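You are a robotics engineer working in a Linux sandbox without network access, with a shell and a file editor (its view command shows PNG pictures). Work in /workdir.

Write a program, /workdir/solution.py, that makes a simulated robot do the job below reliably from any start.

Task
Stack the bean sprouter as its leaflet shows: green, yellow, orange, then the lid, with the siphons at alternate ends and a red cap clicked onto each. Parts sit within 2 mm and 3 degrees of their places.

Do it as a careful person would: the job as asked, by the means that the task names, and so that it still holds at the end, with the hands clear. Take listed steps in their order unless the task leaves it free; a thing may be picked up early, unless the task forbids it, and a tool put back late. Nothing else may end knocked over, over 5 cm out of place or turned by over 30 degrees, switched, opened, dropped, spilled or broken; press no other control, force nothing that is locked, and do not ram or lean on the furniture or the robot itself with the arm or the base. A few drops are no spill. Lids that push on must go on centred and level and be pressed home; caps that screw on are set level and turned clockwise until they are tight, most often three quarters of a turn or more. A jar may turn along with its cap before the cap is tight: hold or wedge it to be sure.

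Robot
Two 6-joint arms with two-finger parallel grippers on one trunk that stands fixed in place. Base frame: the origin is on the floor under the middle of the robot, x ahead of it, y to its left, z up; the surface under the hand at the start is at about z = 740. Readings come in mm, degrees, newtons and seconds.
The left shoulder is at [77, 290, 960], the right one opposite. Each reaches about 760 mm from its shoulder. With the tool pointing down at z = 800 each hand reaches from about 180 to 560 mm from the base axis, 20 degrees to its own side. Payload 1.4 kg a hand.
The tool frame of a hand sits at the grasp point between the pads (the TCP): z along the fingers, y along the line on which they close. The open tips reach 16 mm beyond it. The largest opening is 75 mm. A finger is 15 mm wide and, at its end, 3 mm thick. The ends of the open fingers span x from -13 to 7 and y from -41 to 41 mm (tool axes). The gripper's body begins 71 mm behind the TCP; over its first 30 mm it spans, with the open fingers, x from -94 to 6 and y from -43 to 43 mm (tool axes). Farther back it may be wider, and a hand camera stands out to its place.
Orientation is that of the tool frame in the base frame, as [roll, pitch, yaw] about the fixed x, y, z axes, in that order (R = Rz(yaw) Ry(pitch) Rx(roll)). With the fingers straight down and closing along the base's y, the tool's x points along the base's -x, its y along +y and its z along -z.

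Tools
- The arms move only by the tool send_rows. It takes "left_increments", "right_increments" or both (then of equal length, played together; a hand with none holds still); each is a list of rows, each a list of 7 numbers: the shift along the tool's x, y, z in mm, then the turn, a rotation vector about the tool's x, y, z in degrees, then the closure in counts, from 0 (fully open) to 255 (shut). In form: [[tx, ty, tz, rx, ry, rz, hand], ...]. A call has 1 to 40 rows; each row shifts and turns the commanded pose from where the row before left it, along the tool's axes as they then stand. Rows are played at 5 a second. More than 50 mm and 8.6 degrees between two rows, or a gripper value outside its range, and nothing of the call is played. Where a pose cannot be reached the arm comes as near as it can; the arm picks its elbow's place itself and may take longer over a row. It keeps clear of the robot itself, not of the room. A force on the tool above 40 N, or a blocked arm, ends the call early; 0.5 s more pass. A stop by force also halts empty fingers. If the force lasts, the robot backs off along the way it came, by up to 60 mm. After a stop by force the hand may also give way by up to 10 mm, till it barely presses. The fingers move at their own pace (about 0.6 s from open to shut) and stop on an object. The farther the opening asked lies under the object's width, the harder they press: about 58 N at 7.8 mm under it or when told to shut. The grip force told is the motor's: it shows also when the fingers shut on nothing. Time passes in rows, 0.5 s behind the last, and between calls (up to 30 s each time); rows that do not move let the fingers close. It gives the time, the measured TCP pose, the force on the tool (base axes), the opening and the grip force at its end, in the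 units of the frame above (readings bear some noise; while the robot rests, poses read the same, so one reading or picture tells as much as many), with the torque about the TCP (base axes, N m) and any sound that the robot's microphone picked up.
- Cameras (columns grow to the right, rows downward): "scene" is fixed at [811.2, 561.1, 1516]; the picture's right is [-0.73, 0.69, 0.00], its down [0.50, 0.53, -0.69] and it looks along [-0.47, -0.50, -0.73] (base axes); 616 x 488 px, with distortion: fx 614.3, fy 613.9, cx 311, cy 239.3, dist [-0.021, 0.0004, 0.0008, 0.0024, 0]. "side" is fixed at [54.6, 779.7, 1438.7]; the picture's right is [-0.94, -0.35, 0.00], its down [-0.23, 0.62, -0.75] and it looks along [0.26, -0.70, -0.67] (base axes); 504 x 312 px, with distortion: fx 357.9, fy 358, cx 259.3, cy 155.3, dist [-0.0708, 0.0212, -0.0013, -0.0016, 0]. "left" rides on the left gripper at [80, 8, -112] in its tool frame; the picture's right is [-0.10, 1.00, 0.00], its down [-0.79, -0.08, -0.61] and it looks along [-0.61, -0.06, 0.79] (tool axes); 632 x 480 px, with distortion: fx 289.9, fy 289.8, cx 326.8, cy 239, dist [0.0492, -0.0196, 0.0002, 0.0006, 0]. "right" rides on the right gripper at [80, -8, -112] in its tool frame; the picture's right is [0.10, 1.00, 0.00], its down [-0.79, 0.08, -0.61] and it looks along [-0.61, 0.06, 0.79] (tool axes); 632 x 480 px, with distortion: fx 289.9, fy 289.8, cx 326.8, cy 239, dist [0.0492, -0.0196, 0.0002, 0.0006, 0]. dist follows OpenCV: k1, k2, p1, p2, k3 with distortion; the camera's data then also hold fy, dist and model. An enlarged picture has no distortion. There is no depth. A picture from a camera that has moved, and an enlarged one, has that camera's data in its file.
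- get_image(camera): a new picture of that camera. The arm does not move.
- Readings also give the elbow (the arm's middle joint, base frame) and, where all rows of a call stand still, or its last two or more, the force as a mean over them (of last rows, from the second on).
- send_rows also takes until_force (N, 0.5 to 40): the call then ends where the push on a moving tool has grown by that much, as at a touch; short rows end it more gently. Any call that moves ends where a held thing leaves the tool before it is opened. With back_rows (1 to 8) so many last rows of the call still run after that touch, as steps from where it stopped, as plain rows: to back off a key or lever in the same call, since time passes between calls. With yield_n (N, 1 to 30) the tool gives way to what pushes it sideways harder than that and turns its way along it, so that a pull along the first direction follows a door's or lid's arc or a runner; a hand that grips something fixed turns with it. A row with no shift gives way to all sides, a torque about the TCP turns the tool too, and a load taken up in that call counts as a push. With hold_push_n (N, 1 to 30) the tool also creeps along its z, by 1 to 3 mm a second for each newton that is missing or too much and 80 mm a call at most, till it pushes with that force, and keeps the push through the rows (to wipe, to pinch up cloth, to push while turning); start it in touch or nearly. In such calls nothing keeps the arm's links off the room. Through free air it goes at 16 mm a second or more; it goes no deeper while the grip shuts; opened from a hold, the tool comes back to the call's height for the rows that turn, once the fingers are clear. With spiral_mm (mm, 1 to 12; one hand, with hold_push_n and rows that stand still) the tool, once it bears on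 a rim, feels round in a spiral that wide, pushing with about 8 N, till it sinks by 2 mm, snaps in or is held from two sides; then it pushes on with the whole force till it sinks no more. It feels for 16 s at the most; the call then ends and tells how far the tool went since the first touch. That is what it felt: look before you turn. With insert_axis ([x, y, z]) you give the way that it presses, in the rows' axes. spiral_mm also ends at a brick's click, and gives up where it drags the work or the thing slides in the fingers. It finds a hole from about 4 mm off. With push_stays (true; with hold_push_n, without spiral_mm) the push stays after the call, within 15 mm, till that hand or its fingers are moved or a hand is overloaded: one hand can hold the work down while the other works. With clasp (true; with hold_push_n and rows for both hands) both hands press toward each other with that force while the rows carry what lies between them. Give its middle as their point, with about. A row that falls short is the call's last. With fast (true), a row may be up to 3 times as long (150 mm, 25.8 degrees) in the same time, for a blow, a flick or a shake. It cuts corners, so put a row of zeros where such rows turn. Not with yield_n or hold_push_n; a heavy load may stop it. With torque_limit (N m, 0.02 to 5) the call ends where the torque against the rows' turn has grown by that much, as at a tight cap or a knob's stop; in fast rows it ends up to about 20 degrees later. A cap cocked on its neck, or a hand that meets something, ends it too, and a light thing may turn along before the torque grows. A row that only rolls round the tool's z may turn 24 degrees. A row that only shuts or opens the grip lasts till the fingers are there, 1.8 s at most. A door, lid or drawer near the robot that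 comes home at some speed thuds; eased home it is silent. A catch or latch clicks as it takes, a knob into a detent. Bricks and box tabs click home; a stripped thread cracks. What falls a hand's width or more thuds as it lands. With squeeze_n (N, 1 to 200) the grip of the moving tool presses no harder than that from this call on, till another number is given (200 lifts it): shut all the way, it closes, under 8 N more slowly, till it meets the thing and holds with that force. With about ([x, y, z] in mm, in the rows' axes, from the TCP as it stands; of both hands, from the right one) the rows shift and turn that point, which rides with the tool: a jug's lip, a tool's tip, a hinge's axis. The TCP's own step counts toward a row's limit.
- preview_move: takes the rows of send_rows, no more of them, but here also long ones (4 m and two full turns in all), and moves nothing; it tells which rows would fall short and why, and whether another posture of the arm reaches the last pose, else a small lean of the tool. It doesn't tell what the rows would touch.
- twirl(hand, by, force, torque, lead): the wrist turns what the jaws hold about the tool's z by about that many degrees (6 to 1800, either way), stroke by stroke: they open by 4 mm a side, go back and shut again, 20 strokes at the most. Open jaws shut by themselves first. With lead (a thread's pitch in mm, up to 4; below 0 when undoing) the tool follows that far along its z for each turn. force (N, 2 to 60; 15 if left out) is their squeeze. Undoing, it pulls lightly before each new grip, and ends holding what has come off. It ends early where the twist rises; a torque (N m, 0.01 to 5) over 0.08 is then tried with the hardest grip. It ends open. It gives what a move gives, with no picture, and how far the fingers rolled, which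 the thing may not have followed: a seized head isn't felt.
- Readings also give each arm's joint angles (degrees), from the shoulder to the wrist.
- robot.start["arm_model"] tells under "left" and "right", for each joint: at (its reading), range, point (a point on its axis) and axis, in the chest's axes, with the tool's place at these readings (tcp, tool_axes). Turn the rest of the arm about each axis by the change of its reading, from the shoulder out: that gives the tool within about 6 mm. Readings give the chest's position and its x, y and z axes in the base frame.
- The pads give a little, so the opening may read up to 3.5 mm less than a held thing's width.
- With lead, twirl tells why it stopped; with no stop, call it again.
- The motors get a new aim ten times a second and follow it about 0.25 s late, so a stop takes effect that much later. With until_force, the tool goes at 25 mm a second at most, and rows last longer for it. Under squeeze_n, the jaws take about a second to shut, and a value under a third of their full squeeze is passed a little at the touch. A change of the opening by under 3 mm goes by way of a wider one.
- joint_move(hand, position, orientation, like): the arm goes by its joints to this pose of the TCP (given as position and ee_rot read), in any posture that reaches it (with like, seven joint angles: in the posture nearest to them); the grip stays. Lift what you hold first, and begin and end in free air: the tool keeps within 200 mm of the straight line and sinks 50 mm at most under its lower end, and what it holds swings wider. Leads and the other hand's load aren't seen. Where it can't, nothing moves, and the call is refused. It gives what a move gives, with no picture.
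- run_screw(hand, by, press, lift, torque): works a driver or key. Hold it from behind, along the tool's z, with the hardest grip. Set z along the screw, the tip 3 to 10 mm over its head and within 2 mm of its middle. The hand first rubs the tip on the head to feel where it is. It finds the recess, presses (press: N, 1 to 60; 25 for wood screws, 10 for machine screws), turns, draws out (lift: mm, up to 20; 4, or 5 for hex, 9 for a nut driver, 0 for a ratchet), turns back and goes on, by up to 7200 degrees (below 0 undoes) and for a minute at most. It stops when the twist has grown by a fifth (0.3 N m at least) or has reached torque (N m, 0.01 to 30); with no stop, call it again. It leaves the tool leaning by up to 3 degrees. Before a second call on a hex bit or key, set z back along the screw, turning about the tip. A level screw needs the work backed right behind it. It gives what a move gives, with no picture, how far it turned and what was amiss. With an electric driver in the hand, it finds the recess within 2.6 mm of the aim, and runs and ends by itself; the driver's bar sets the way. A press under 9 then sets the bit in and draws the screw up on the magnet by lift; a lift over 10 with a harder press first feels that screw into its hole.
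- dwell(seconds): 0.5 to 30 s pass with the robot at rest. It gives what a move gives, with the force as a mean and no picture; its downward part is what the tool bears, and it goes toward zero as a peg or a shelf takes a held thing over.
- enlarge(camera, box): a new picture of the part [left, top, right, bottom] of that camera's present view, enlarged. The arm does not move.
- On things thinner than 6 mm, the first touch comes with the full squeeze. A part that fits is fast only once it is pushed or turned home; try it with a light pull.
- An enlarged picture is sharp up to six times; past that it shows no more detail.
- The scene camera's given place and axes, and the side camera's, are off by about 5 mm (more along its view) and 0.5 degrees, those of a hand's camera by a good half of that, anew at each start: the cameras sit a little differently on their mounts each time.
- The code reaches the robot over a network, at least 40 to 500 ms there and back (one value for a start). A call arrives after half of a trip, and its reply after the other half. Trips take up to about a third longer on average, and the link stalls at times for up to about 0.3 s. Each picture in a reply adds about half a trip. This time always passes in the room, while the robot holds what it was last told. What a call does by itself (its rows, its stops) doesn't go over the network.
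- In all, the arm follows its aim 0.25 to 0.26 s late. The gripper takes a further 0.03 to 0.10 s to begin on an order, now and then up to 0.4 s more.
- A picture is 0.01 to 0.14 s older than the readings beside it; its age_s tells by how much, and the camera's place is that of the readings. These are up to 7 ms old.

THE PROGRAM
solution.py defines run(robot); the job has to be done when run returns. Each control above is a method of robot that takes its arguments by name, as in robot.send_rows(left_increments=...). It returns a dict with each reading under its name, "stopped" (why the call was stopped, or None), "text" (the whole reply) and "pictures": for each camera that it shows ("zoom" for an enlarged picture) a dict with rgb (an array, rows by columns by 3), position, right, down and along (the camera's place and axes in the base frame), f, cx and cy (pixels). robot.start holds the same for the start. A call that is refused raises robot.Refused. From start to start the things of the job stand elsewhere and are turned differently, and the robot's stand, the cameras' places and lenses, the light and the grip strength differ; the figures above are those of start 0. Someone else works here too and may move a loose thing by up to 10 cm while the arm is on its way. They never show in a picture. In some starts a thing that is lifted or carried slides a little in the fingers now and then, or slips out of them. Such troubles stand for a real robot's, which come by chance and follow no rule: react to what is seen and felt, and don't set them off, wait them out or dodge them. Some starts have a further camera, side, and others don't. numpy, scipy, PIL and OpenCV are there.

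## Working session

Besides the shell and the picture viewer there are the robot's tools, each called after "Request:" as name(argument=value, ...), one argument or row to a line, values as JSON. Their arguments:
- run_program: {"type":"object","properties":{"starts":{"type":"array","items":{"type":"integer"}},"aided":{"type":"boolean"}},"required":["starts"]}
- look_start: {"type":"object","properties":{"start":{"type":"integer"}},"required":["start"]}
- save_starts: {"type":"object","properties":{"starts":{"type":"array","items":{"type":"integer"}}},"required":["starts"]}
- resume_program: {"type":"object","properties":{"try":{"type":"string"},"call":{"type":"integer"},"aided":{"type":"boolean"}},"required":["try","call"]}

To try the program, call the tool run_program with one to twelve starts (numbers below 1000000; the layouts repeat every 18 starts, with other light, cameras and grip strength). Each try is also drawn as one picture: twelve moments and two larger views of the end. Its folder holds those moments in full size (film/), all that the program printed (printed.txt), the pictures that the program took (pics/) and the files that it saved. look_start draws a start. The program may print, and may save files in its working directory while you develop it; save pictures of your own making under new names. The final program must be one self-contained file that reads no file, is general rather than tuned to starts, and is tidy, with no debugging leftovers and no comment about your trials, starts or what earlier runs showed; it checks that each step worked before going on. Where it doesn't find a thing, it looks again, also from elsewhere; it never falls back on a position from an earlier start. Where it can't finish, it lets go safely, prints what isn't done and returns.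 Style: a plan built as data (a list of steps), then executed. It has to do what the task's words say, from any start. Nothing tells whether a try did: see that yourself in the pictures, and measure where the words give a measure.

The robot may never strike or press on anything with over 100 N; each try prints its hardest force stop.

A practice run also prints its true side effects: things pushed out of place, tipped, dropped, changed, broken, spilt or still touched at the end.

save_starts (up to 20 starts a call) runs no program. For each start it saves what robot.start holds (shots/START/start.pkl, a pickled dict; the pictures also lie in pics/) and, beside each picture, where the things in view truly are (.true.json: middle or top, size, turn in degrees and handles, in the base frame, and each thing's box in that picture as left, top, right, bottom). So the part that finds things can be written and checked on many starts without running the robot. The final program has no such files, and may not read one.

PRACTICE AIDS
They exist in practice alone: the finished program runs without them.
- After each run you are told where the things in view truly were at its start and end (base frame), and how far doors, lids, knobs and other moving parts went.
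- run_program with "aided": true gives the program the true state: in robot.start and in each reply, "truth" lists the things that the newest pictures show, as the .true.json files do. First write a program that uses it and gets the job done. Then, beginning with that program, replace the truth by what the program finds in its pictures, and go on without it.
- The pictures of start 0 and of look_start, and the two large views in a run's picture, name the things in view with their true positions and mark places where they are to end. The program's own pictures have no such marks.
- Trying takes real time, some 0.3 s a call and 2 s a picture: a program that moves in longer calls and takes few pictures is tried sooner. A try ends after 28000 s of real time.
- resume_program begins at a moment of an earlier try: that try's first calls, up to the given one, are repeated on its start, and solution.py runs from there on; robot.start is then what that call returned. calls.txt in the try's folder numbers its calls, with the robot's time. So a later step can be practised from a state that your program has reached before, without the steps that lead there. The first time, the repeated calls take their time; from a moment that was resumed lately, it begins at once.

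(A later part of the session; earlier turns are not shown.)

Request:
run_program(
  starts=[23,24,25,26,27,28,29,30,31,32,34,35],
  aided=true,
)

```text
start 23: the program ran to its end; ended at 417 s after 495 calls; force stops 0; side effects: none; picture: runs/028_start23/film.png
truly, at the start (base frame, mm): sprouter drip dish middle [455.0, 160.0, 763.0], turned 113.0 degrees; green seed tray middle [262.0, 373.0, 762.0], turned -100.0 degrees; yellow seed tray middle [488.0, -62.0, 762.0], turned 106.0 degrees; orange seed tray middle [471.0, 413.0, 762.0], turned -140.0 degrees; sprouter lid middle [282.0, -13.0, 756.0], turned 70.0 degrees; siphon cap middle [348.0, 219.0, 750.0], turned 166.0 degrees; siphon cap middle [246.0, 223.0, 750.0], turned -88.0 degrees; siphon cap middle [282.0, 111.0, 750.0], turned 22.0 degrees; cone disc middle [264.0, -275.0, 771.0], turned -90.0 degrees; cone disc middle [354.0, -275.0, 771.0], turned -90.0 degrees; red sealing ring middle [454.0, -270.0, 761.0], turned -90.0 degrees; sprouter leaflet middle [683.0, 240.0, 873.0], turned -91.0 degrees; cone disc middle [264.0, -370.0, 771.0], turned -90.0 degrees; cone disc middle [354.0, -370.0, 771.0], turned -90.0 degrees; drying board middle [364.0, -370.0, 760.0], turned -90.0 degrees; drum hood middle [454.0, -370.0, 777.0], turned -90.0 degrees
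truly, at the end (base frame, mm): sprouter drip dish middle [455.0, 160.0, 763.0], turned 113.0 degrees; green seed tray middle [454.0, 160.0, 800.0], turned -67.0 degrees; yellow seed tray middle [455.0, 160.0, 836.0], turned 113.0 degrees; orange seed tray middle [455.0, 160.0, 872.0], turned -67.0 degrees; sprouter lid middle [455.0, 159.0, 902.0], turned 113.0 degrees; siphon cap middle [471.0, 121.0, 801.0], turned 145.0 degrees; siphon cap middle [438.0, 198.0, 837.0], turned -95.0 degrees; siphon cap middle [471.0, 121.0, 873.0], turned 135.0 degrees; sprouter leaflet middle [683.0, 240.0, 873.0], turned -91.0 degrees; red sealing ring middle [454.0, -270.0, 761.0], turned -90.0 degrees; cone disc middle [354.0, -275.0, 771.0], turned -90.0 degrees; cone disc middle [264.0, -275.0, 771.0], turned -90.0 degrees; drum hood middle [454.0, -370.0, 777.0], turned -90.0 degrees; cone disc middle [354.0, -370.0, 771.0], turned -90.0 degrees
The sprouter is stacked.

start 24: the program ran to its end; ended at 709 s after 565 calls; force stops 0; side effects: none; picture: runs/028_start24/film.png
truly, at the start (base frame, mm): sprouter drip dish middle [533.0, 99.0, 763.0], turned -159.0 degrees; green seed tray middle [382.0, 299.0, 762.0], turned 79.0 degrees; yellow seed tray middle [572.0, -232.0, 762.0], turned 26.0 degrees; orange seed tray middle [608.0, 293.0, 762.0], turned -17.0 degrees; sprouter lid middle [383.0, -233.0, 756.0], turned 82.0 degrees; siphon cap middle [416.0, 16.0, 750.0], turned -111.0 degrees; siphon cap middle [459.0, -65.0, 750.0], turned 95.0 degrees; siphon cap middle [506.0, -59.0, 750.0], turned -46.0 degrees; cone disc middle [364.0, -425.0, 771.0], turned -90.0 degrees; cone disc middle [454.0, -425.0, 771.0], turned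 -90.0 degrees; cone disc middle [364.0, -520.0, 771.0], turned -90.0 degrees; red sealing ring middle [554.0, -420.0, 761.0], turned -90.0 degrees; cone disc middle [454.0, -520.0, 771.0], turned -90.0 degrees
truly, at the end (base frame, mm): sprouter drip dish middle [533.0, 99.0, 763.0], turned -159.0 degrees; green seed tray middle [534.0, 99.0, 800.0], turned -159.0 degrees; yellow seed tray middle [534.0, 98.0, 836.0], turned 21.0 degrees; orange seed tray middle [535.0, 98.0, 872.0], turned -159.0 degrees; sprouter lid middle [535.0, 97.0, 902.0], turned -158.0 degrees; siphon cap middle [495.0, 83.0, 801.0], turned 105.0 degrees; siphon cap middle [496.0, 82.0, 873.0], turned 131.0 degrees; siphon cap middle [574.0, 113.0, 837.0], turned -25.0 degrees; sprouter leaflet middle [775.0, -13.0, 873.0], turned -89.0 degrees; cone disc middle [454.0, -425.0, 771.0], turned -90.0 degrees; red sealing ring middle [554.0, -420.0, 761.0], turned -90.0 degrees; cone disc middle [364.0, -425.0, 771.0], turned -90.0 degrees
The sprouter is stacked.

start 25: the program ran to its end; ended at 768 s after 725 calls; force stops 3, the hardest at 42 N; side effects: none; picture: runs/028_start25/film.png
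truly, at the start (base frame, mm): sprouter drip dish middle [504.0, -66.0, 763.0], turned -14.0 degrees; green seed tray middle [375.0, 230.0, 762.0], turned -95.0 degrees; yellow seed tray middle [580.0, -237.0, 762.0], turned -9.0 degrees; orange seed tray middle [535.0, 211.0, 762.0], turned -88.0 degrees; sprouter lid middle [353.0, -317.0, 756.0], turned 91.0 degrees; siphon cap middle [336.0, 70.0, 750.0], turned -157.0 degrees; siphon cap middle [340.0, 24.0, 750.0], turned -123.0 degrees; siphon cap middle [358.0, -150.0, 750.0], turned 54.0 degrees; cone disc middle [364.0, -475.0, 771.0], turned -90.0 degrees; cone disc middle [454.0, -475.0, 771.0], turned -90.0 degrees; cone disc middle [364.0, -570.0, 771.0], turned -90.0 degrees; red sealing ring middle [554.0, -470.0, 761.0], turned -90.0 degrees; cone disc middle [454.0, -570.0, 771.0], turned -90.0 degrees; drying board middle [464.0, -570.0, 760.0], turned -90.0 degrees; drum hood middle [554.0, -570.0, 777.0], turned -90.0 degrees; cone disc middle [364.0, -665.0, 771.0], turned -90.0 degrees
truly, at the end (base frame, mm): sprouter drip dish middle [504.0, -66.0, 763.0], turned -15.0 degrees; green seed tray middle [505.0, -65.0, 800.0], turned 166.0 degrees; yellow seed tray middle [504.0, -66.0, 836.0], turned -14.0 degrees; orange seed tray middle [504.0, -66.0, 872.0], turned 166.0 degrees; sprouter lid middle [504.0, -66.0, 902.0], turned 165.0 degrees; siphon cap middle [463.0, -56.0, 873.0], turned 119.0 degrees; siphon cap middle [545.0, -76.0, 837.0], turned -123.0 degrees; siphon cap middle [464.0, -55.0, 801.0], turned -109.0 degrees; sprouter leaflet middle [777.0, 44.0, 873.0], turned -89.0 degrees; cone disc middle [454.0, -475.0, 771.0], turned -90.0 degrees; cone disc middle [364.0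, -475.0, 771.0], turned -90.0 degrees; red sealing ring middle [554.0, -470.0, 761.0], turned -90.0 degrees
cap onto orange: the right hand was stopped: stopped in row 2 (right hand): the force on the tool passed its limit at 42 N (the readings are from after the stop); the commanded pose is now the measured one
cap onto orange: the right hand was stopped: stopped in row 4 (right hand): the force on the tool passed its limit at 42 N (the readings are from after the stop); the commanded pose is now the measured one
The sprouter is stacked.

start 26: the program ran to its end; ended at 773 s after 597 calls; force stops 0; side effects: none; picture: runs/028_start26/film.png
truly, at the start (base frame, mm): sprouter drip dish middle [449.0, 173.0, 763.0], turned -104.0 degrees; green seed tray middle [214.0, 423.0, 762.0], turned 79.0 degrees; yellow seed tray middle [435.0, -130.0, 762.0], turned -147.0 degrees; orange seed tray middle [414.0, 382.0, 762.0], turned 32.0 degrees; sprouter lid middle [230.0, -25.0, 756.0], turned 100.0 degrees; siphon cap middle [238.0, 224.0, 750.0], turned -39.0 degrees; siphon cap middle [233.0, 124.0, 750.0], turned 172.0 degrees; siphon cap middle [227.0, 179.0, 750.0], turned -49.0 degrees; cone disc middle [304.0, -325.0, 771.0], turned -90.0 degrees; cone disc middle [214.0, -325.0, 771.0], turned -90.0 degrees; sprouter leaflet middle [648.0, 178.0, 873.0], turned -89.0 degrees; red sealing ring middle [404.0, -320.0, 761.0], turned -90.0 degrees; cone disc middle [304.0, -420.0, 771.0], turned -90.0 degrees; cone disc middle [214.0, -420.0, 771.0], turned -90.0 degrees; drying board middle [314.0, -420.0, 760.0], turned -90.0 degrees
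truly, at the end (base frame, mm): sprouter drip dish middle [449.0, 173.0, 763.0], turned -104.0 degrees; green seed tray middle [449.0, 174.0, 800.0], turned 76.0 degrees; yellow seed tray middle [450.0, 173.0, 836.0], turned -104.0 degrees; orange seed tray middle [449.0, 173.0, 872.0], turned 76.0 degrees; sprouter lid middle [448.0, 173.0, 902.0], turned -104.0 degrees; siphon cap middle [459.0, 214.0, 801.0], turned -23.0 degrees; siphon cap middle [440.0, 132.0, 837.0], turned -37.0 degrees; siphon cap middle [459.0, 214.0, 873.0], turned -92.0 degrees; sprouter leaflet middle [648.0, 178.0, 873.0], turned -89.0 degrees
The sprouter is stacked.

start 27: the program ran to its end; ended at 581 s after 590 calls; force stops 0; side effects: none; picture: runs/028_start27/film.png
truly, at the start (base frame, mm): sprouter drip dish middle [410.0, 157.0, 763.0], turned -43.0 degrees; green seed tray middle [325.0, 363.0, 762.0], turned 102.0 degrees; yellow seed tray middle [448.0, -45.0, 762.0], turned -95.0 degrees; orange seed tray middle [495.0, 403.0, 762.0], turned 89.0 degrees; sprouter lid middle [300.0, -81.0, 756.0], turned 96.0 degrees; siphon cap middle [209.0, 350.0, 750.0], turned 172.0 degrees; siphon cap middle [281.0, 218.0, 750.0], turned 142.0 degrees; siphon cap middle [240.0, 151.0, 750.0], turned 91.0 degrees; cone disc middle [264.0, -275.0, 771.0], turned -90.0 degrees; cone disc middle [354.0, -275.0, 771.0], turned -90.0 degrees; red sealing ring middle [454.0, -270.0, 761.0], turned -90.0 degrees; cone disc middle [264.0, -370.0, 771.0], turned -90.0 degrees; cone disc middle [354.0, -370.0, 771.0], turned -90.0 degrees; drying board middle [364.0, -370.0, 760.0], turned -90.0 degrees; drum hood middle [454.0, -370.0, 777.0], turned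 -90.0 degrees; sprouter leaflet middle [687.0, 169.0, 873.0], turned -91.0 degrees
truly, at the end (base frame, mm): sprouter drip dish middle [410.0, 157.0, 763.0], turned -43.0 degrees; green seed tray middle [410.0, 158.0, 800.0], turned 137.0 degrees; yellow seed tray middle [410.0, 157.0, 836.0], turned -44.0 degrees; orange seed tray middle [410.0, 158.0, 872.0], turned 136.0 degrees; sprouter lid middle [410.0, 157.0, 902.0], turned 137.0 degrees; siphon cap middle [380.0, 187.0, 873.0], turned -6.0 degrees; siphon cap middle [380.0, 186.0, 801.0], turned 53.0 degrees; siphon cap middle [441.0, 128.0, 837.0], turned -133.0 degrees; sprouter leaflet middle [687.0, 169.0, 873.0], turned -91.0 degrees; cone disc middle [354.0, -275.0, 771.0], turned -90.0 degrees; cone disc middle [264.0, -275.0, 771.0], turned -90.0 degrees; red sealing ring middle [454.0, -270.0, 761.0], turned -90.0 degrees
yellow onto green: yellow not seen where expected
The sprouter is stacked.

start 28: the program ran to its end; ended at 521 s after 533 calls; force stops 0; side effects: none; picture: runs/028_start28/film.png
truly, at the start (base frame, mm): sprouter drip dish middle [427.0, 63.0, 763.0], turned 180.0 degrees; green seed tray middle [334.0, 262.0, 762.0], turned 79.0 degrees; yellow seed tray middle [525.0, -178.0, 762.0], turned -71.0 degrees; orange seed tray middle [529.0, 297.0, 762.0], turned -156.0 degrees; sprouter lid middle [327.0, -147.0, 756.0], turned -66.0 degrees; siphon cap middle [453.0, 156.0, 750.0], turned -48.0 degrees; siphon cap middle [313.0, 33.0, 750.0], turned -14.0 degrees; siphon cap middle [256.0, -1.0, 750.0], turned 45.0 degrees; cone disc middle [314.0, -375.0, 771.0], turned -90.0 degrees; cone disc middle [404.0, -375.0, 771.0],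 turned -90.0 degrees; red sealing ring middle [504.0, -370.0, 761.0], turned -90.0 degrees; cone disc middle [314.0, -470.0, 771.0], turned -90.0 degrees; cone disc middle [404.0, -470.0, 771.0], turned -90.0 degrees; drying board middle [414.0, -470.0, 760.0], turned -90.0 degrees; drum hood middle [504.0, -470.0, 777.0], turned -90.0 degrees
truly, at the end (base frame, mm): sprouter drip dish middle [427.0, 63.0, 763.0], turned 180.0 degrees; green seed tray middle [427.0, 63.0, 800.0], turned 180.0 degrees; yellow seed tray middle [428.0, 63.0, 836.0], turned 0.0 degrees; orange seed tray middle [427.0, 63.0, 872.0], turned 180.0 degrees; sprouter lid middle [427.0, 63.0, 902.0], turned 0.0 degrees; siphon cap middle [385.0, 63.0, 801.0], turned -137.0 degrees; siphon cap middle [470.0, 63.0, 837.0], turned -15.0 degrees; siphon cap middle [385.0, 63.0, 873.0], turned -163.0 degrees; sprouter leaflet middle [761.0, 72.0, 873.0], turned -83.0 degrees; cone disc middle [404.0, -375.0, 771.0], turned -90.0 degrees
The sprouter is stacked.

start 29: the program ran to its end; ended at 493 s after 538 calls; force stops 0; side effects: none; picture: runs/028_start29/film.png
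truly, at the start (base frame, mm): sprouter drip dish middle [549.0, 212.0, 763.0], turned 63.0 degrees; green seed tray middle [419.0, 474.0, 762.0], turned 15.0 degrees; yellow seed tray middle [614.0, -81.0, 762.0], turned -161.0 degrees; orange seed tray middle [661.0, 430.0, 762.0], turned -179.0 degrees; sprouter lid middle [423.0, -85.0, 756.0], turned -118.0 degrees; siphon cap middle [395.0, 243.0, 750.0], turned 94.0 degrees; siphon cap middle [469.0, 70.0, 750.0], turned -60.0 degrees; siphon cap middle [430.0, 164.0, 750.0], turned -159.0 degrees; cone disc middle [414.0, -275.0, 771.0], turned -90.0 degrees; cone disc middle [504.0, -275.0, 771.0], turned -90.0 degrees; cone disc middle [414.0, -370.0, 771.0], turned -90.0 degrees; cone disc middle [504.0, -370.0, 771.0], turned -90.0 degrees
truly, at the end (base frame, mm): sprouter drip dish middle [549.0, 212.0, 763.0], turned 63.0 degrees; green seed tray middle [549.0, 212.0, 800.0], turned -117.0 degrees; yellow seed tray middle [549.0, 212.0, 836.0], turned 63.0 degrees; orange seed tray middle [549.0, 211.0, 872.0], turned -117.0 degrees; sprouter lid middle [548.0, 212.0, 902.0], turned -117.0 degrees; siphon cap middle [530.0, 174.0, 873.0], turned 66.0 degrees; siphon cap middle [568.0, 250.0, 837.0], turned -43.0 degrees; siphon cap middle [530.0, 174.0, 801.0], turned 55.0 degrees; sprouter leaflet middle [826.0, 117.0, 873.0], turned -92.0 degrees; cone disc middle [414.0, -275.0, 771.0], turned -90.0 degrees; cone disc middle [504.0, -275.0, 771.0], turned -90.0 degrees
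The sprouter is stacked.

start 30: the program ran to its end; ended at 363 s after 366 calls; force stops 0; side effects: none; picture: runs/028_start30/film.png
truly, at the start (base frame, mm): sprouter drip dish middle [515.0, 235.0, 763.0], turned -93.0 degrees; green seed tray middle [323.0, 369.0, 762.0], turned 48.0 degrees; yellow seed tray middle [535.0, -12.0, 762.0], turned 83.0 degrees; orange seed tray middle [515.0, 413.0, 762.0], turned 98.0 degrees; sprouter lid middle [350.0, -135.0, 756.0], turned 117.0 degrees; siphon cap middle [417.0, 247.0, 750.0], turned -96.0 degrees; siphon cap middle [529.0, 128.0, 750.0], turned -67.0 degrees; siphon cap middle [286.0, 122.0, 750.0], turned 157.0 degrees; cone disc middle [314.0, -325.0, 771.0], turned -90.0 degrees; cone disc middle [404.0, -325.0, 771.0], turned -90.0 degrees; sprouter leaflet middle [748.0, 178.0, 873.0], turned -83.0 degrees; red sealing ring middle [504.0, -320.0, 761.0], turned -90.0 degrees; cone disc middle [314.0, -420.0, 771.0], turned -90.0 degrees; cone disc middle [404.0, -420.0, 771.0], turned -90.0 degrees
truly, at the end (base frame, mm): sprouter drip dish middle [515.0, 235.0, 763.0], turned -93.0 degrees; green seed tray middle [515.0, 235.0, 800.0], turned -93.0 degrees; yellow seed tray middle [515.0, 235.0, 836.0], turned 87.0 degrees; orange seed tray middle [515.0, 413.0, 762.0], turned 98.0 degrees; sprouter lid middle [350.0, -135.0, 756.0], turned 117.0 degrees; siphon cap middle [448.0, 369.0, 748.0], turned 155.0 degrees; siphon cap middle [286.0, 122.0, 750.0], turned 157.0 degrees; sprouter leaflet middle [748.0, 178.0, 873.0], turned -83.0 degrees; red sealing ring middle [504.0, -320.0, 761.0], turned -90.0 degrees; cone disc middle [404.0, -325.0, 771.0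], turned -90.0 degrees; cone disc middle [314.0, -325.0, 771.0], turned -90.0 degrees
cap onto green: cap 2 not seen where expected
cap onto green: cap 2 not seen where expected
cap onto green: cap 2 not seen where expected
cap onto green: cap 2 not seen where expected
cap onto yellow: cap 3 has left the fingers
cap onto yellow: no grasp brings cap 3 nearer to its place
cap onto yellow: no grasp brings cap 3 nearer to its place
cap onto yellow: no grasp brings cap 3 nearer to its place
cap onto yellow: no grasp brings cap 3 nearer to its place
cap onto yellow: no grasp brings cap 3 nearer to its place
cap onto yellow: no grasp brings cap 3 nearer to its place
cap onto yellow: no grasp brings cap 3 nearer to its place
cap onto yellow: no grasp brings cap 3 nearer to its place
cap onto yellow: no grasp brings cap 3 nearer to its place
cap onto yellow: no grasp brings cap 3 nearer to its place
cap onto yellow: no grasp brings cap 3 nearer to its place
cap onto yellow: no grasp brings cap 3 nearer to its place
cap onto yellow: no grasp brings cap 3 nearer to its place
Giving up: too many attempts
Not done: cap onto yellow
Not done: orange onto yellow
Not done: cap onto orange
Not done: lid onto orange

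start 31: the program ran to its end; ended at 532 s after 475 calls; force stops 0; side effects: none; picture: runs/028_start31/film.png
truly, at the start (base frame, mm): sprouter drip dish middle [424.0, 198.0, 763.0], turned 3.0 degrees; green seed tray middle [313.0, 397.0, 762.0], turned -68.0 degrees; yellow seed tray middle [563.0, 27.0, 762.0], turned -92.0 degrees; orange seed tray middle [533.0, 368.0, 762.0], turned 11.0 degrees; sprouter lid middle [366.0, -115.0, 756.0], turned -174.0 degrees; siphon cap middle [373.0, 94.0, 750.0], turned -35.0 degrees; siphon cap middle [273.0, 196.0, 750.0], turned -123.0 degrees; siphon cap middle [430.0, 46.0, 750.0], turned 149.0 degrees; cone disc middle [314.0, -370.0, 771.0], turned -90.0 degrees; cone disc middle [314.0, -465.0, 771.0], turned -90.0 degrees; white parting disc middle [404.0, -465.0, 781.0], turned -90.0 degrees; cone disc middle [404.0, -370.0, 771.0], turned -90.0 degrees; cone disc middle [314.0, -275.0, 771.0], turned -90.0 degrees; drying board middle [414.0, -370.0, 760.0], turned -90.0 degrees; cone disc middle [404.0, -275.0, 771.0], turned -90.0 degrees; drum hood middle [504.0, -370.0, 777.0], turned -90.0 degrees
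truly, at the end (base frame, mm): sprouter drip dish middle [424.0, 198.0, 763.0], turned 3.0 degrees; green seed tray middle [424.0, 198.0, 800.0], turned 4.0 degrees; yellow seed tray middle [424.0, 199.0, 836.0], turned -177.0 degrees; orange seed tray middle [424.0, 199.0, 872.0], turned 4.0 degrees; sprouter lid middle [423.0, 198.0, 902.0], turned -176.0 degrees; siphon cap middle [466.0, 201.0, 801.0], turned -31.0 degrees; siphon cap middle [382.0, 196.0, 837.0], turned -45.0 degrees; siphon cap middle [466.0, 201.0, 873.0], turned 138.0 degrees; sprouter leaflet middle [744.0, 203.0, 873.0], turned -88.0 degrees; cone disc middle [314.0, -275.0, 771.0], turned -90.0 degrees; cone disc middle [404.0, -275.0, 771.0], turned -90.0 degrees
The sprouter is stacked.

start 32: the program ran to its end; ended at 712 s after 715 calls; force stops 0; side effects: none; picture: runs/028_start32/film.png
truly, at the start (base frame, mm): sprouter drip dish middle [443.0, 119.0, 763.0], turned -87.0 degrees; green seed tray middle [303.0, 317.0, 762.0], turned -90.0 degrees; yellow seed tray middle [528.0, -79.0, 762.0], turned -116.0 degrees; orange seed tray middle [491.0, 330.0, 762.0], turned -86.0 degrees; sprouter lid middle [356.0, -91.0, 756.0], turned -85.0 degrees; siphon cap middle [311.0, 134.0, 750.0], turned -7.0 degrees; siphon cap middle [292.0, 57.0, 750.0], turned -94.0 degrees; siphon cap middle [256.0, -20.0, 750.0], turned -49.0 degrees; cone disc middle [314.0, -325.0, 771.0], turned -90.0 degrees; cone disc middle [404.0, -325.0, 771.0], turned -90.0 degrees; cone disc middle [314.0, -420.0, 771.0], turned -90.0 degrees; red sealing ring middle [504.0, -320.0, 761.0], turned -90.0 degrees; cone disc middle [404.0, -420.0, 771.0], turned -90.0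 degrees; drying board middle [414.0, -420.0, 760.0], turned -90.0 degrees; drum hood middle [504.0, -420.0, 777.0], turned -90.0 degrees; cone disc middle [314.0, -515.0, 771.0], turned -90.0 degrees
truly, at the end (base frame, mm): sprouter drip dish middle [443.0, 119.0, 763.0], turned -87.0 degrees; green seed tray middle [443.0, 120.0, 800.0], turned 93.0 degrees; yellow seed tray middle [444.0, 120.0, 836.0], turned -88.0 degrees; orange seed tray middle [444.0, 121.0, 872.0], turned 92.0 degrees; sprouter lid middle [443.0, 121.0, 902.0], turned -88.0 degrees; siphon cap middle [442.0, 162.0, 801.0], turned 11.0 degrees; siphon cap middle [446.0, 78.0, 837.0], turned 30.0 degrees; siphon cap middle [442.0, 163.0, 873.0], turned -105.0 degrees; cone disc middle [404.0, -325.0, 771.0], turned -90.0 degrees; cone disc middle [314.0, -325.0, 771.0], turned -90.0 degrees; red sealing ring middle [504.0, -320.0, 761.0], turned -90.0 degrees; sprouter leaflet middle [751.0, 188.0, 873.0], turned -83.0 degrees
cap onto green: cap 3 not seen where expected
The sprouter is stacked.

start 34: the program ran to its end; ended at 736 s after 569 calls; force stops 0; side effects: none; picture: runs/028_start34/film.png
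truly, at the start (base frame, mm): sprouter drip dish middle [385.0, 158.0, 763.0], turned -2.0 degrees; green seed tray middle [251.0, 314.0, 762.0], turned -87.0 degrees; yellow seed tray middle [459.0, -17.0, 762.0], turned 99.0 degrees; orange seed tray middle [507.0, 369.0, 762.0], turned 91.0 degrees; sprouter lid middle [258.0, -40.0, 756.0], turned -86.0 degrees; siphon cap middle [276.0, 99.0, 750.0], turned -22.0 degrees; siphon cap middle [207.0, 120.0, 750.0], turned -8.0 degrees; siphon cap middle [282.0, 180.0, 750.0], turned -170.0 degrees; cone disc middle [264.0, -325.0, 771.0], turned -90.0 degrees; cone disc middle [354.0, -325.0, 771.0], turned -90.0 degrees; red sealing ring middle [454.0, -320.0, 761.0], turned -90.0 degrees; cone disc middle [264.0, -420.0, 771.0], turned -90.0 degrees; cone disc middle [354.0, -420.0, 771.0], turned -90.0 degrees; sprouter leaflet middle [659.0, 38.0, 873.0], turned -93.0 degrees; drying board middle [364.0, -420.0, 760.0], turned -90.0 degrees
truly, at the end (base frame, mm): sprouter drip dish middle [385.0, 158.0, 763.0], turned -2.0 degrees; green seed tray middle [384.0, 159.0, 800.0], turned -2.0 degrees; yellow seed tray middle [383.0, 158.0, 836.0], turned 178.0 degrees; orange seed tray middle [384.0, 159.0, 872.0], turned -1.0 degrees; sprouter lid middle [384.0, 158.0, 902.0], turned -2.0 degrees; siphon cap middle [426.0, 157.0, 801.0], turned -20.0 degrees; siphon cap middle [426.0, 157.0, 873.0], turned -69.0 degrees; siphon cap middle [342.0, 160.0, 837.0], turned -67.0 degrees; sprouter leaflet middle [659.0, 38.0, 873.0], turned -93.0 degrees; cone disc middle [354.0, -325.0, 771.0], turned -90.0 degrees; cone disc middle [264.0, -325.0, 771.0], turned -90.0 degrees
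lid onto orange: lid has left the fingers
The sprouter is stacked.

start 35: the program ran to its end; ended at 499 s after 495 calls; force stops 0; side effects: none; picture: runs/028_start35/film.png
truly, at the start (base frame, mm): sprouter drip dish middle [384.0, -4.0, 763.0], turned -63.0 degrees; green seed tray middle [289.0, 234.0, 762.0], turned 14.0 degrees; yellow seed tray middle [479.0, -204.0, 762.0], turned -90.0 degrees; orange seed tray middle [465.0, 296.0, 762.0], turned -101.0 degrees; sprouter lid middle [319.0, -210.0, 756.0], turned 116.0 degrees; siphon cap middle [253.0, 107.0, 750.0], turned -93.0 degrees; siphon cap middle [195.0, 48.0, 750.0], turned 104.0 degrees; siphon cap middle [205.0, -5.0, 750.0], turned 34.0 degrees; cone disc middle [264.0, -425.0, 771.0], turned -90.0 degrees; cone disc middle [354.0, -425.0, 771.0], turned -90.0 degrees; red sealing ring middle [454.0, -420.0, 761.0], turned -90.0 degrees; cone disc middle [264.0, -520.0, 771.0], turned -90.0 degrees; cone disc middle [354.0, -520.0, 771.0], turned -90.0 degrees; drying board middle [364.0, -520.0, 760.0], turned -90.0 degrees; drum hood middle [454.0, -520.0, 777.0], turned -90.0 degrees; sprouter leaflet middle [678.0, 9.0, 873.0], turned -91.0 degrees
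truly, at the end (base frame, mm): sprouter drip dish middle [384.0, -3.0, 763.0], turned -63.0 degrees; green seed tray middle [384.0, -4.0, 800.0], turned -63.0 degrees; yellow seed tray middle [384.0, -4.0, 836.0], turned 117.0 degrees; orange seed tray middle [385.0, -4.0, 872.0], turned -63.0 degrees; sprouter lid middle [319.0, -210.0, 756.0], turned 116.0 degrees; siphon cap middle [195.0, 48.0, 750.0], turned 104.0 degrees
cap onto green: cap 3 not seen where expected
cap onto orange: cap 1 not seen where expected
cap onto orange: the right hand fell short
cap onto orange: the right hand fell short
cap onto orange: the right hand fell short
cap onto orange: the right hand fell short
cap onto orange: the right hand fell short
cap onto orange: the right hand fell short
cap onto orange: the right hand fell short
cap onto orange: the right hand fell short
cap onto orange: the right hand fell short
cap onto orange: the right hand fell short
cap onto orange: the right hand fell short
cap onto orange: the right hand fell short
cap onto orange: the right hand fell short
Giving up: too many attempts
withdrawing: the right hand fell short
withdrawing: the right hand fell short
withdrawing: the right hand fell short
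Not done: cap onto orange
Not done: lid onto orange
```

```bash
cd /workdir/dev; wc -l src/*.py; cat src/00_head.py src/60_motion.py
```

```text
   74 src/00_head.py
   91 src/10_geometry.py
  346 src/20_vision.py
  175 src/30_arm.py
  227 src/40_belief.py
  264 src/50_eyes.py
  185 src/60_motion.py
  158 src/70_planner.py
  362 src/80_job.py
   92 src/90_dev.py
 1974 total
"""Stacks the bean sprouter: three trays with their siphon caps, then the lid.

Lengths are in mm and angles in degrees; poses are 4 x 4 matrices.  A part's
frame lies in the middle of its underside, with x toward the siphon.
"""
import copy
import itertools
import math
from collections import namedtuple

import cv2
import numpy as np
from numpy.linalg import norm
from scipy import ndimage
from scipy.spatial.distance import cdist
from scipy.spatial.transform import Rotation

HANDS = ("left", "right")
TRAYS = ("green", "yellow", "orange")
CAPS = ("cap 1", "cap 2", "cap 3")
PARTS = TRAYS + ("dish", "lid") + CAPS

TABLE = 740.0
HALF = np.array([75.0, 55.0])
WALL = 3.0
ROUNDING = 0.25
LID_GLOW = (0.45, 0.72)
FOOT = 8.0
FOOT_INSET = 5.2
DISH_FOOT = 2.5
TOP = {"green": 44.0, "yellow": 44.0, "orange": 44.0, "dish": 46.0, "lid": 11.0, "cap": 21.0}
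FLOOR = {"green": 11.0, "yellow": 11.0, "orange": 11.0, "dish": 8.0, "lid": 11.0}
HANDLE = np.array([25.0, 7.5, 32.0])
SIPHON = np.array([42.0, 0.0, 26.0])
SIPHON_PROFILE = ((3.95, 11.0), (3.95, 25.2), (3.2, 26.0))
CAP_RADIUS = 8.0
CAP_PROFILE = ((8.0, 0.0), (8.0, 18.5), (6.0, 21.0))
LEAFLET_WIDTH = 420.0
CELL = 4.0

WRIST_MOTOR = 80.0
OPEN = 75.0
WIDE = 22.0
LOOSE = 12.0
FINGER_OUTLINE = ((-38.7, 0, -30), (-7.9, 0, 16), (5.8, 0, 16), (5.8, 2.8, 16), (5.8, 7.5, -10.6), (5.8, 21.5, -44))
CAP_SEAT = 12.0
ENTRY = {"cap": SIPHON[2] - CAP_SEAT, **{kind: FOOT for kind in TRAYS + ("lid",)}}
HOVER = 36.0
PROBES = 14
ATTEMPTS = 14

Step = namedtuple("Step", "part base")
PLAN = [
    Step("green", "dish"),
    Step("cap", "green"),
    Step("yellow", "green"),
    Step("cap", "yellow"),
    Step("orange", "yellow"),
    Step("cap", "orange"),
    Step("lid", "orange"),
]


class Trouble(Exception):
    """Something went otherwise than planned."""


def kind_of(name):
    return name.split()[0]


def other(hand):
    return HANDS[hand == "left"]


# ------------------------------------------------------------------- moving

class Mover:
    """Brings the tools to true poses by ways that keep clear of everything known."""

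    def __init__(self, robot, world):
        self.robot, self.world = robot, world
        self.lowered = 0.0
        self.stations = {hand: self.station_poses(arm) for hand, arm in world.arms.items()}

    def rows(self, hand, readings):
        arm = self.world.arms[hand]
        closure = round(255 * (1 - arm.opening / OPEN))
        return [[*to_vector(inv(a) @ b).round(4).tolist(), closure] for a, b in zip([arm.reading] + readings, readings)]

    def play(self, hand, readings, **options):
        """Moves through poses as the arm reads them; returns why it was stopped, if it was."""
        rows = self.rows(hand, readings)
        for first in range(0, len(rows), 40):
            reply = self.robot.send_rows(**{hand + "_increments": rows[first:first + 40]}, **options)
            self.world.note(reply)
            if "left the tool" in str(reply["stopped"]):
                self.world.note(self.robot.dwell(seconds=1.0))
            self.check_load(hand)
            if "out of reach" in reply["text"]:
                raise Trouble(f"the {hand} hand fell short")
            if reply["stopped"]:
                return reply["stopped"]
        return None

    def check_load(self, hand):
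        name, arm = self.world.load(hand), self.world.arms[hand]
        if name and arm.gap < 0.4 * arm.width:
            self.world.attach(name, None)
            self.world.known.discard(name)
            raise Trouble(f"{name} has left the fingers")

    def readings(self, hand, poses):
        return [self.world.arms[hand].bent(T, -self.world.offsets(hand)) for T in poses]

    def follow(self, hand, poses):
        stopped = self.play(hand, self.readings(hand, poses))
        if stopped:
            raise Trouble(f"the {hand} hand was stopped: {stopped}")

    def line(self, hand, T, step=12.0):
        self.follow(hand, straight(self.world.frame(hand), T, step))

    def lower(self, hand, depth):
        """A slow stroke downward; where it meets something, the soft arm presses by about 2 N for each mm left."""
        self.lowered += depth
        self.line(hand, shift(z=-depth) @ self.world.frame(hand), 3)

    def rise(self, hand, least=0.0):
        """Takes back the strokes downward, and so their pressure."""
        height, self.lowered = max(self.lowered, least), 0.0
        self.line(hand, shift(z=height) @ self.world.frame(hand), 8)

    def settle(self, hand, T, tolerance):
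        """Repeats a short move until the readings have got there, as friction holds the joints back."""
        for _ in range(4):
            if norm((self.world.frame(hand) - T)[:3, 3] * (1, 1, 0.7)) < tolerance:
                return
            self.line(hand, T, 8)

    def approach(self, hand, T, tolerance):
        """Comes down to T with a run-up that moves every joint the same way each time, so that friction repeats."""
        arm = self.world.arms[hand]
        ways = np.sign(arm.inverse(shift(z=20) @ T) - arm.inverse(T) + (1, 0, 0, 0, 1, 1))
        for repeat in range(5):
            now = self.world.frame(hand)
            aim = between(T, now, 0.35 if repeat else 0)
            run_up = [arm.bent(shift(z=height) @ aim, ways * bias)
                      for height, bias in ((15, 1.2), (15, 1.2), (12, 0.6), (9, 0), (6, 0), (3, 0), (0, 0))]
            self.follow(hand, straight(now, shift(z=max(T[2, 3] + 15 - now[2, 3], 0)) @ now, 7) + run_up)
            if norm((self.world.frame(hand) - T)[:3, 3] * (1, 1, 0.3)) < tolerance + 0.1 * repeat:
                return

    def grip(self, hand, opening):
        arm = self.world.arms[hand]
        arm.opening = opening
        self.play(hand, [arm.reading])

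    def swept(self, hand, poses):
        """The balls of an arm and its load at each pose."""
        world, arm, poses = self.world, self.world.arms[hand], np.asarray(poses)
        balls, name = arm.balls(poses, max(arm.gap, arm.opening)), world.load(hand)
        if name:
            return np.hstack([balls, place_balls(poses @ world.belief.mean[name], part_balls(kind_of(name)))])
        return balls

    def routes(self, hand, A, B, floor):
        """Ways from A to B that rise, draw in or swerve at both ends; the low and direct ones come first."""
        arm = self.world.arms[hand]
        options = np.array(list(itertools.product(range(0, 200, 20), (0, 60, 130, 200), (0, -60, 60), (0, 0.5, 0.8, 1))))
        for rise, pull, swerve, slant in options[np.argsort(np.abs(options) @ (1, 0.5, 2, 150), kind="stable")]:
            bends = []
            for T in (A, B):
                up = max(max(min(A[2, 3], B[2, 3]), floor) + rise - T[2, 3], 0)
                x, y = arm.base[:2] - T[:2, 3]
                step = apply(turn(z=math.degrees(math.atan2(y, x))), (np.clip(math.hypot(x, y) - 220, 0, pull), swerve, up))
                bends += [shift(z=(1 - slant) * up) @ T, shift(*step) @ T]
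            a, c, b, d = bends
            if self.world.margin(hand, bends).min() > min(self.world.margin(hand, [A, B]).min(), 2) - 1:
                legs = [straight(A, a, 20), straight(a, c, 25), arm.arc(c, d), straight(d, b, 25), straight(b, B, 20)]
                yield [T for leg in legs for T in leg + leg[-1:]]

    def travel(self, hand, goal):
        """Takes the first route with room to spare, or else the one with most."""
        world, start, name = self.world, self.world.frame(hand), self.world.load(hand)
        blocks, neighbour = world.blocks([name], solid=True), world.balls(other(hand))
        hanging = start[2, 3] - self.swept(hand, [start])[0, :, 2].min()
        floor = TABLE + hanging + (40 if name in CAPS else 70)
        best, most = None, 0.0
        for poses in self.routes(hand, start, goal, floor):
            if world.margin(hand, poses).min() < min(world.margin(hand, [start, goal]).min(), 2) - 1:
                continue
            path = np.array([start] + poses)
            balls = self.swept(hand, path)
            room = np.minimum(clearance(balls, blocks), ball_clearance(balls, neighbour) - 15)
            upright = [(norm((path - path[i])[:, :2], axis=(1, 2)) < 0.01) & (room > room[i] - 4) for i in (0, -1)]
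            least = np.where(np.any(upright, 0), np.inf, room).min()
            if least > most + 2.5 and self.playable(hand, poses):
                best, most = self.paced(hand, path, room), least
            if most > 30:
                break
        if best is None:
            raise Trouble(f"no clear way for the {hand} hand")
        log("route", hand, round(min(most, 999)), len(best))  # DEV
        self.follow(hand, best)

    def paced(self, hand, path, room):
        """The path in steps that are the shorter the less room there is, as fast joints lag unevenly."""
        turns = np.abs(np.diff(self.world.arms[hand].inverse(path), axis=0)).max(1)
        allowed = np.clip(ndimage.minimum_filter1d(room, 5)[1:] / 8, 1.5, 7)
        counts = np.maximum(np.ceil(turns / allowed), 1).astype(int)
        return [between(A, B, (i + 1) / count) for A, B, count in zip(path, path[1:], counts) for i in range(count)]

    def playable(self, hand, poses):
        """Asks the robot whether the arm gets through the poses without meeting the robot itself."""
        rows = self.rows(hand, self.readings(hand, poses[::-1][::1 + len(poses) // 20][::-1]))
        reply = self.robot.preview_move(**{hand + "_increments": rows})
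        self.world.listen(reply)
        return "fall short" not in reply["text"]

    @staticmethod
    def station_poses(arm):
        options = itertools.product(range(-72, 73, 12), range(200, 621, 60), (150, 210, 270, 330),
                                    range(-75, 76, 25), (0, 15, 30, 45))
        poses = np.array([hand_pose(apply(level(*arm.base[:2], TABLE, bearing), (radius, 0, height)), bearing + swing, lean)
                          for bearing, radius, height, swing, lean in options])
        return poses[arm.margin(poses, 0) > 3]

    def watch(self, hand, point, way=()):
        """Brings a hand to where its camera sees a point, clear of the other's way and from another side than its end."""
        world, partner = self.world, other(hand)
        now = world.frame(hand)
        poses = np.concatenate([[now], self.stations[hand]])
        cameras = poses @ world.belief.mean[hand + " camera"]
        rays = point - cameras[:, :3, 3]
        x, y, z = np.einsum("nji,nj->in", cameras[:, :3, :3], rays)
        framing = ramp(np.abs(np.arctan2(x, z)), 0.3, 1.0) + ramp(np.abs(np.arctan2(y, z) + 0.32), 0.06, 0.45)
        cost = np.abs(norm(rays, axis=1) - 290) + 500 * framing + 200 * ramp(-unit(rays)[:, 2], 0.7, 0.3)
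        cost[1:] += 40 + 0.08 * norm(poses[1:, :3, 3] - now[:3, 3], axis=1) + 1e4 * (world.margin(hand, poses[1:]) < 6)
        others = world.arms[partner].balls([world.frame(partner), *way], OPEN)
        if way:
            view = unit(point - (way[-1] @ world.belief.mean[partner + " camera"])[:3, 3])
            cost += 150 * ramp(unit(rays) @ view, 0.55, 1)
        blocks = world.blocks(solid=True)
        probes = point + np.array([(0, 0, 0), (50, 0, 0), (-50, 0, 0), (0, 50, 0), (0, -50, 0)])
        choices = []
        for i in np.argsort(cost)[:np.sum(cost < (1e4 if way else 450))]:
            balls = self.swept(hand, poses[i:i + 1])
            if ball_clearance(balls, others)[0] > 60 and clearance(balls, blocks)[0] > 30:
                choices.append((cost[i] + 250 * (1 - in_sight(cameras[i, :3, 3], probes, [], others[-1]).mean()), i))
            if len(choices) == 40:
                break
        for _, i in sorted(choices)[:8]:
            try:
                log("watch", hand, round(_), "dist", round(norm(rays[i])), "elev", round(-unit(rays[i])[2], 2), "frame", round(framing[i], 2))  # DEV
                return None if i == 0 else self.travel(hand, poses[i])
            except Trouble:
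                continue
        raise Trouble(f"no place for the {hand} hand to watch from")
```

```bash
cd /workdir/dev; cat src/70_planner.py
```

```text
# ----------------------------------------------------------------- planning

Grasps = namedtuple("Grasps", "poses widths dislikes")
Move = namedtuple("Move", "cost name hand grasp width base seat")


def grasps(kind):
    """Tool poses in a part's frame, the part's width between the fingers, and how much each is disliked."""
    if kind == "cap":
        holds = [((0, 0, 15), yaw, 2 * CAP_RADIUS, 0.0) for yaw in range(0, 360, 15)]
    elif kind == "lid":
        holds = [((0, 0, 24), way + 90 * ends, 2 * HANDLE[1 - ends], ends) for way in (0, 180) for ends in (0, 1)]
    else:
        x, y = HALF - WALL / 2
        holds = [hold for side, way, offset in itertools.product((-1, 1), (0, 180), (0, -22, 22))
                 for hold in (((offset, side * y, 29), way, WALL, abs(offset) / 25),
                              ((side * x, offset, 29), way + 90, WALL, 0.5 + 0.1 * side + abs(offset) / 25))]
    leans = range(-40, 51, 10) if kind == "cap" else range(-30, 41, 10)
    options = [(hand_pose(point, yaw, lean) @ shift(1.5, 0, -8), width, dislike + (lean / 22) ** 2)
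               for point, yaw, width, dislike in holds for lean in leans]
    return Grasps(*map(np.array, zip(*options)))


class Planner:
    """Chooses the hand and the grasp, and a place to set a part down where one grasp won't do."""

    def __init__(self, world):
        self.world = world
        self.grasps = {step.part: grasps(step.part) for step in PLAN}
        self.failed = {hand: [] for hand in HANDS}
        self.ground = None

    def costs(self, poses, blocks, opening):
        """For each hand and tool pose, how tight it is there and above it for the joints and the fingers."""
        both = np.stack([poses, shift(z=HOVER) @ poses])
        near = [(B, half) for B, half in blocks if norm(B[:3, 3] - poses[:, :3, 3], axis=1).min() < norm(half) + 200]
        near += [(shift(z=TABLE - 106), np.array([2e3, 2e3, 100]))]
        costs = np.full((2, len(poses)), np.inf)
        for cost, hand in zip(costs, HANDS):
            margin = self.world.margin(hand, both).min(0)
            able = margin > 3
            if able.any():
                gaps = np.broadcast_to(opening, able.shape)[able]
                room = np.minimum(*(clearance(self.world.arms[hand].balls(T[able], gaps), near) for T in both))
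                tight = 3 * ramp(margin[able], 25, 3) ** 3 + 3 * ramp(room, 14, 2) ** 2
                reach = norm(poses[able, :2, 3] - self.world.arms[hand].base[:2], axis=1)
                cost[able] = np.where(room > 2, tight + reach / 1000, np.inf)
            for T in self.failed[hand]:
                alike = norm((poses - T)[:, :3, :3], axis=(1, 2)) < 0.5
                cost += (0.6 + 0.6 * alike) * (norm((poses - T)[:, :3, 3], axis=1) < 25)
        return costs

    def grasp_costs(self, kind, T, blocks, spare):
        return self.costs(T @ self.grasps[kind].poses, blocks, self.grasps[kind].widths + spare)

    def best(self, name, picking, placing, base, seat):
        poses, widths, dislikes = self.grasps[kind_of(name)]
        total = picking + placing + dislikes
        hand, grasp = np.unravel_index(np.argmin(total), total.shape)
        return Move(total[hand, grasp], name, HANDS[hand], poses[grasp], widths[grasp], base, seat)

    def direct(self, names, base, below, options):
        """The best move of one of the parts to one of the seats on a base at below, and what placing costs."""
        kind = kind_of(names[0])
        blocks = self.world.blocks(names)
        placings = [self.grasp_costs(kind, below @ seat, blocks, LOOSE) for seat in options]
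        moves = [self.best(name, picking, placing, base, seat)
                 for name, picking in zip(names, map(self.picking, names)) for seat, placing in zip(options, placings)]
        return min(moves, key=lambda move: move.cost), np.min(placings, 0)

    def picking(self, name):
        """What each grasp costs where the part is now; the hand's camera should see the part on the way in."""
        kind, T, blocks = kind_of(name), self.world.frame(name), self.world.blocks([name])
        cameras = (T @ self.grasps[kind].poses @ self.world.belief.mean["left camera"])[:, :3, 3]
        seen = in_sight(T[:3, 3] + (0, 0, 8), cameras, blocks, np.zeros((0, 4)))
        return self.grasp_costs(kind, T, blocks, WIDE) + 4 * ~seen

    def first_seat(self):
        """Which way round the first tray goes, so that all three are easiest to place."""
        def effort(seat):
            below, total = self.world.frame("dish"), 0.0
            for name, base in zip(TRAYS, ("dish",) + TRAYS):
                seat = seat if base == "dish" else seats(name, base)[0]
                total += min(self.direct([name], base, below, [seat])[0].cost, 9)
                below = below @ seat
            return total
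        return min(seats(TRAYS[0], "dish"), key=effort)

    def note_ground(self):
        """Where the parts stand, and between them, there is free table."""
        points = np.vstack([apply(self.world.frame(name), corners(kind_of(name))) for name in self.world.in_view()])
        self.ground = cv2.convexHull(points[:, :2].astype(np.float32))

    def free_places(self, name):
        """Level poses on the table where a part has room, the nearest first."""
        kind, T = kind_of(name), self.world.frame(name)
        steps, yaws = range(-450, 451, 25), (0,) if kind == "cap" else range(0, 360, 30)
        places = np.array([level(T[0, 3] + x, T[1, 3] + y, TABLE, yaw_of(T) + yaw)
                           for x, y in sorted(itertools.product(steps, steps), key=norm)
                           if cv2.pointPolygonTest(self.ground, (T[0, 3] + x, T[1, 3] + y), True) > 45 for yaw in yaws])
        blocks = self.world.blocks([name], solid=True) + [(shift(60, 0, TABLE), np.array([100, 500, 100]))]
        return places[clearance(place_balls(places, part_balls(kind)), blocks) > 10]

    def turn_cap(self, name):
        """A move that stands a fallen cap on the table, or else lays it so that the next one can."""
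        T, blocks, width = self.world.frame(name), self.world.blocks([name]), 2 * CAP_RADIUS
        middle, lying = apply(T, (0, 0, 11)), tilt_of(T) < 135
        places = self.free_places(name)[:, :3, 3] + (0, 0, 11)
        places = np.vstack([places[:10], places[10::1 + len(places) // 50]])
        yaws = np.arange(0, 360, 30)

        def holds(points, yaws, lean):
            poses = np.array([hand_pose(point, yaw, lean) @ shift(1, 0, -12) for point in points for yaw in yaws])
            return poses, self.costs(poses, blocks, width + WIDE) + norm(poses[:, :3, 3] - middle, axis=1) / 150

        turns, carries = [(40, -36), (-36, 40), (33, -35), (-28, 40)], [(0, 0), (20, 20), (-20, -20)]
        puts = {lean: holds(places, yaws, lean) for lean in set(itertools.chain(*turns, *carries))}
        raising = np.min([np.roll(puts[lean][1].min(0).reshape(len(places), -1), 6 * (lean > 0), 1) for lean, _ in turns], 0)
        moves = []
        for lean, final in turns + carries:
            picks, picking = holds([middle], math.degrees(math.atan2(T[1, 2], T[0, 2])) + yaws[::3 if lying else 1], lean)
            for pick, first in zip(picks, picking.T):
                ends = puts[final][0] @ inv(pick) @ T
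                x, y, z = ends[:, :3, 2].T
                later = raising[np.arange(len(ends)) // len(yaws), np.round(np.degrees(np.arctan2(y, x)) / 30).astype(int)]
                total = first[:, None] + puts[final][1] + 3 * abs(pick[:3, 1] @ T[:3, 2])
                total += np.select([z > 0.9, np.abs(z) < 0.4], [20 * (1 - z), 12 + later], 30 + later)
                hand, put = np.unravel_index(np.argmin(total), total.shape)
                moves.append(Move(total[hand, put], name, HANDS[hand], inv(T) @ pick, width, None, ends[put]))
        return min(moves, key=lambda move: move.cost)

    def plan(self, names, base, options):
        """The next move toward having one of the parts on its base; one that the stack would shut in goes first."""
        names = sorted(names, key=lambda name: self.world.beside(base, name))
        if self.world.beside(base, names[0]) < 90:
            names = names[:1]
        standing = [name for name in names if name not in CAPS or tilt_of(self.world.frame(name)) < 45]
        move = self.carry(standing, base, options) if standing else self.turn_cap(names[0])
        if math.isinf(move.cost):
            raise Trouble(f"no grasp brings {move.name} nearer to its place")
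        return move

    def carry(self, names, base, options):
        move, placing = self.direct(names, base, self.world.frame(base), options)
        if move.cost < 7:
            return move
        for name in names:
            kind, blocks, picking = kind_of(name), self.world.blocks([name]), self.picking(name)
            places = self.free_places(name)
            for T in list(places[:12]) + list(places[12::1 + 6 * (len(places) // 900)]):
                there = self.grasp_costs(kind, T, blocks, WIDE)
                first, second = self.best(name, picking, there, None, T), self.best(name, there, placing, base, None)
                cost = 3 + 0.7 * (first.cost + second.cost)
                if cost < move.cost:
                    move = first._replace(cost=cost)
        return move
```

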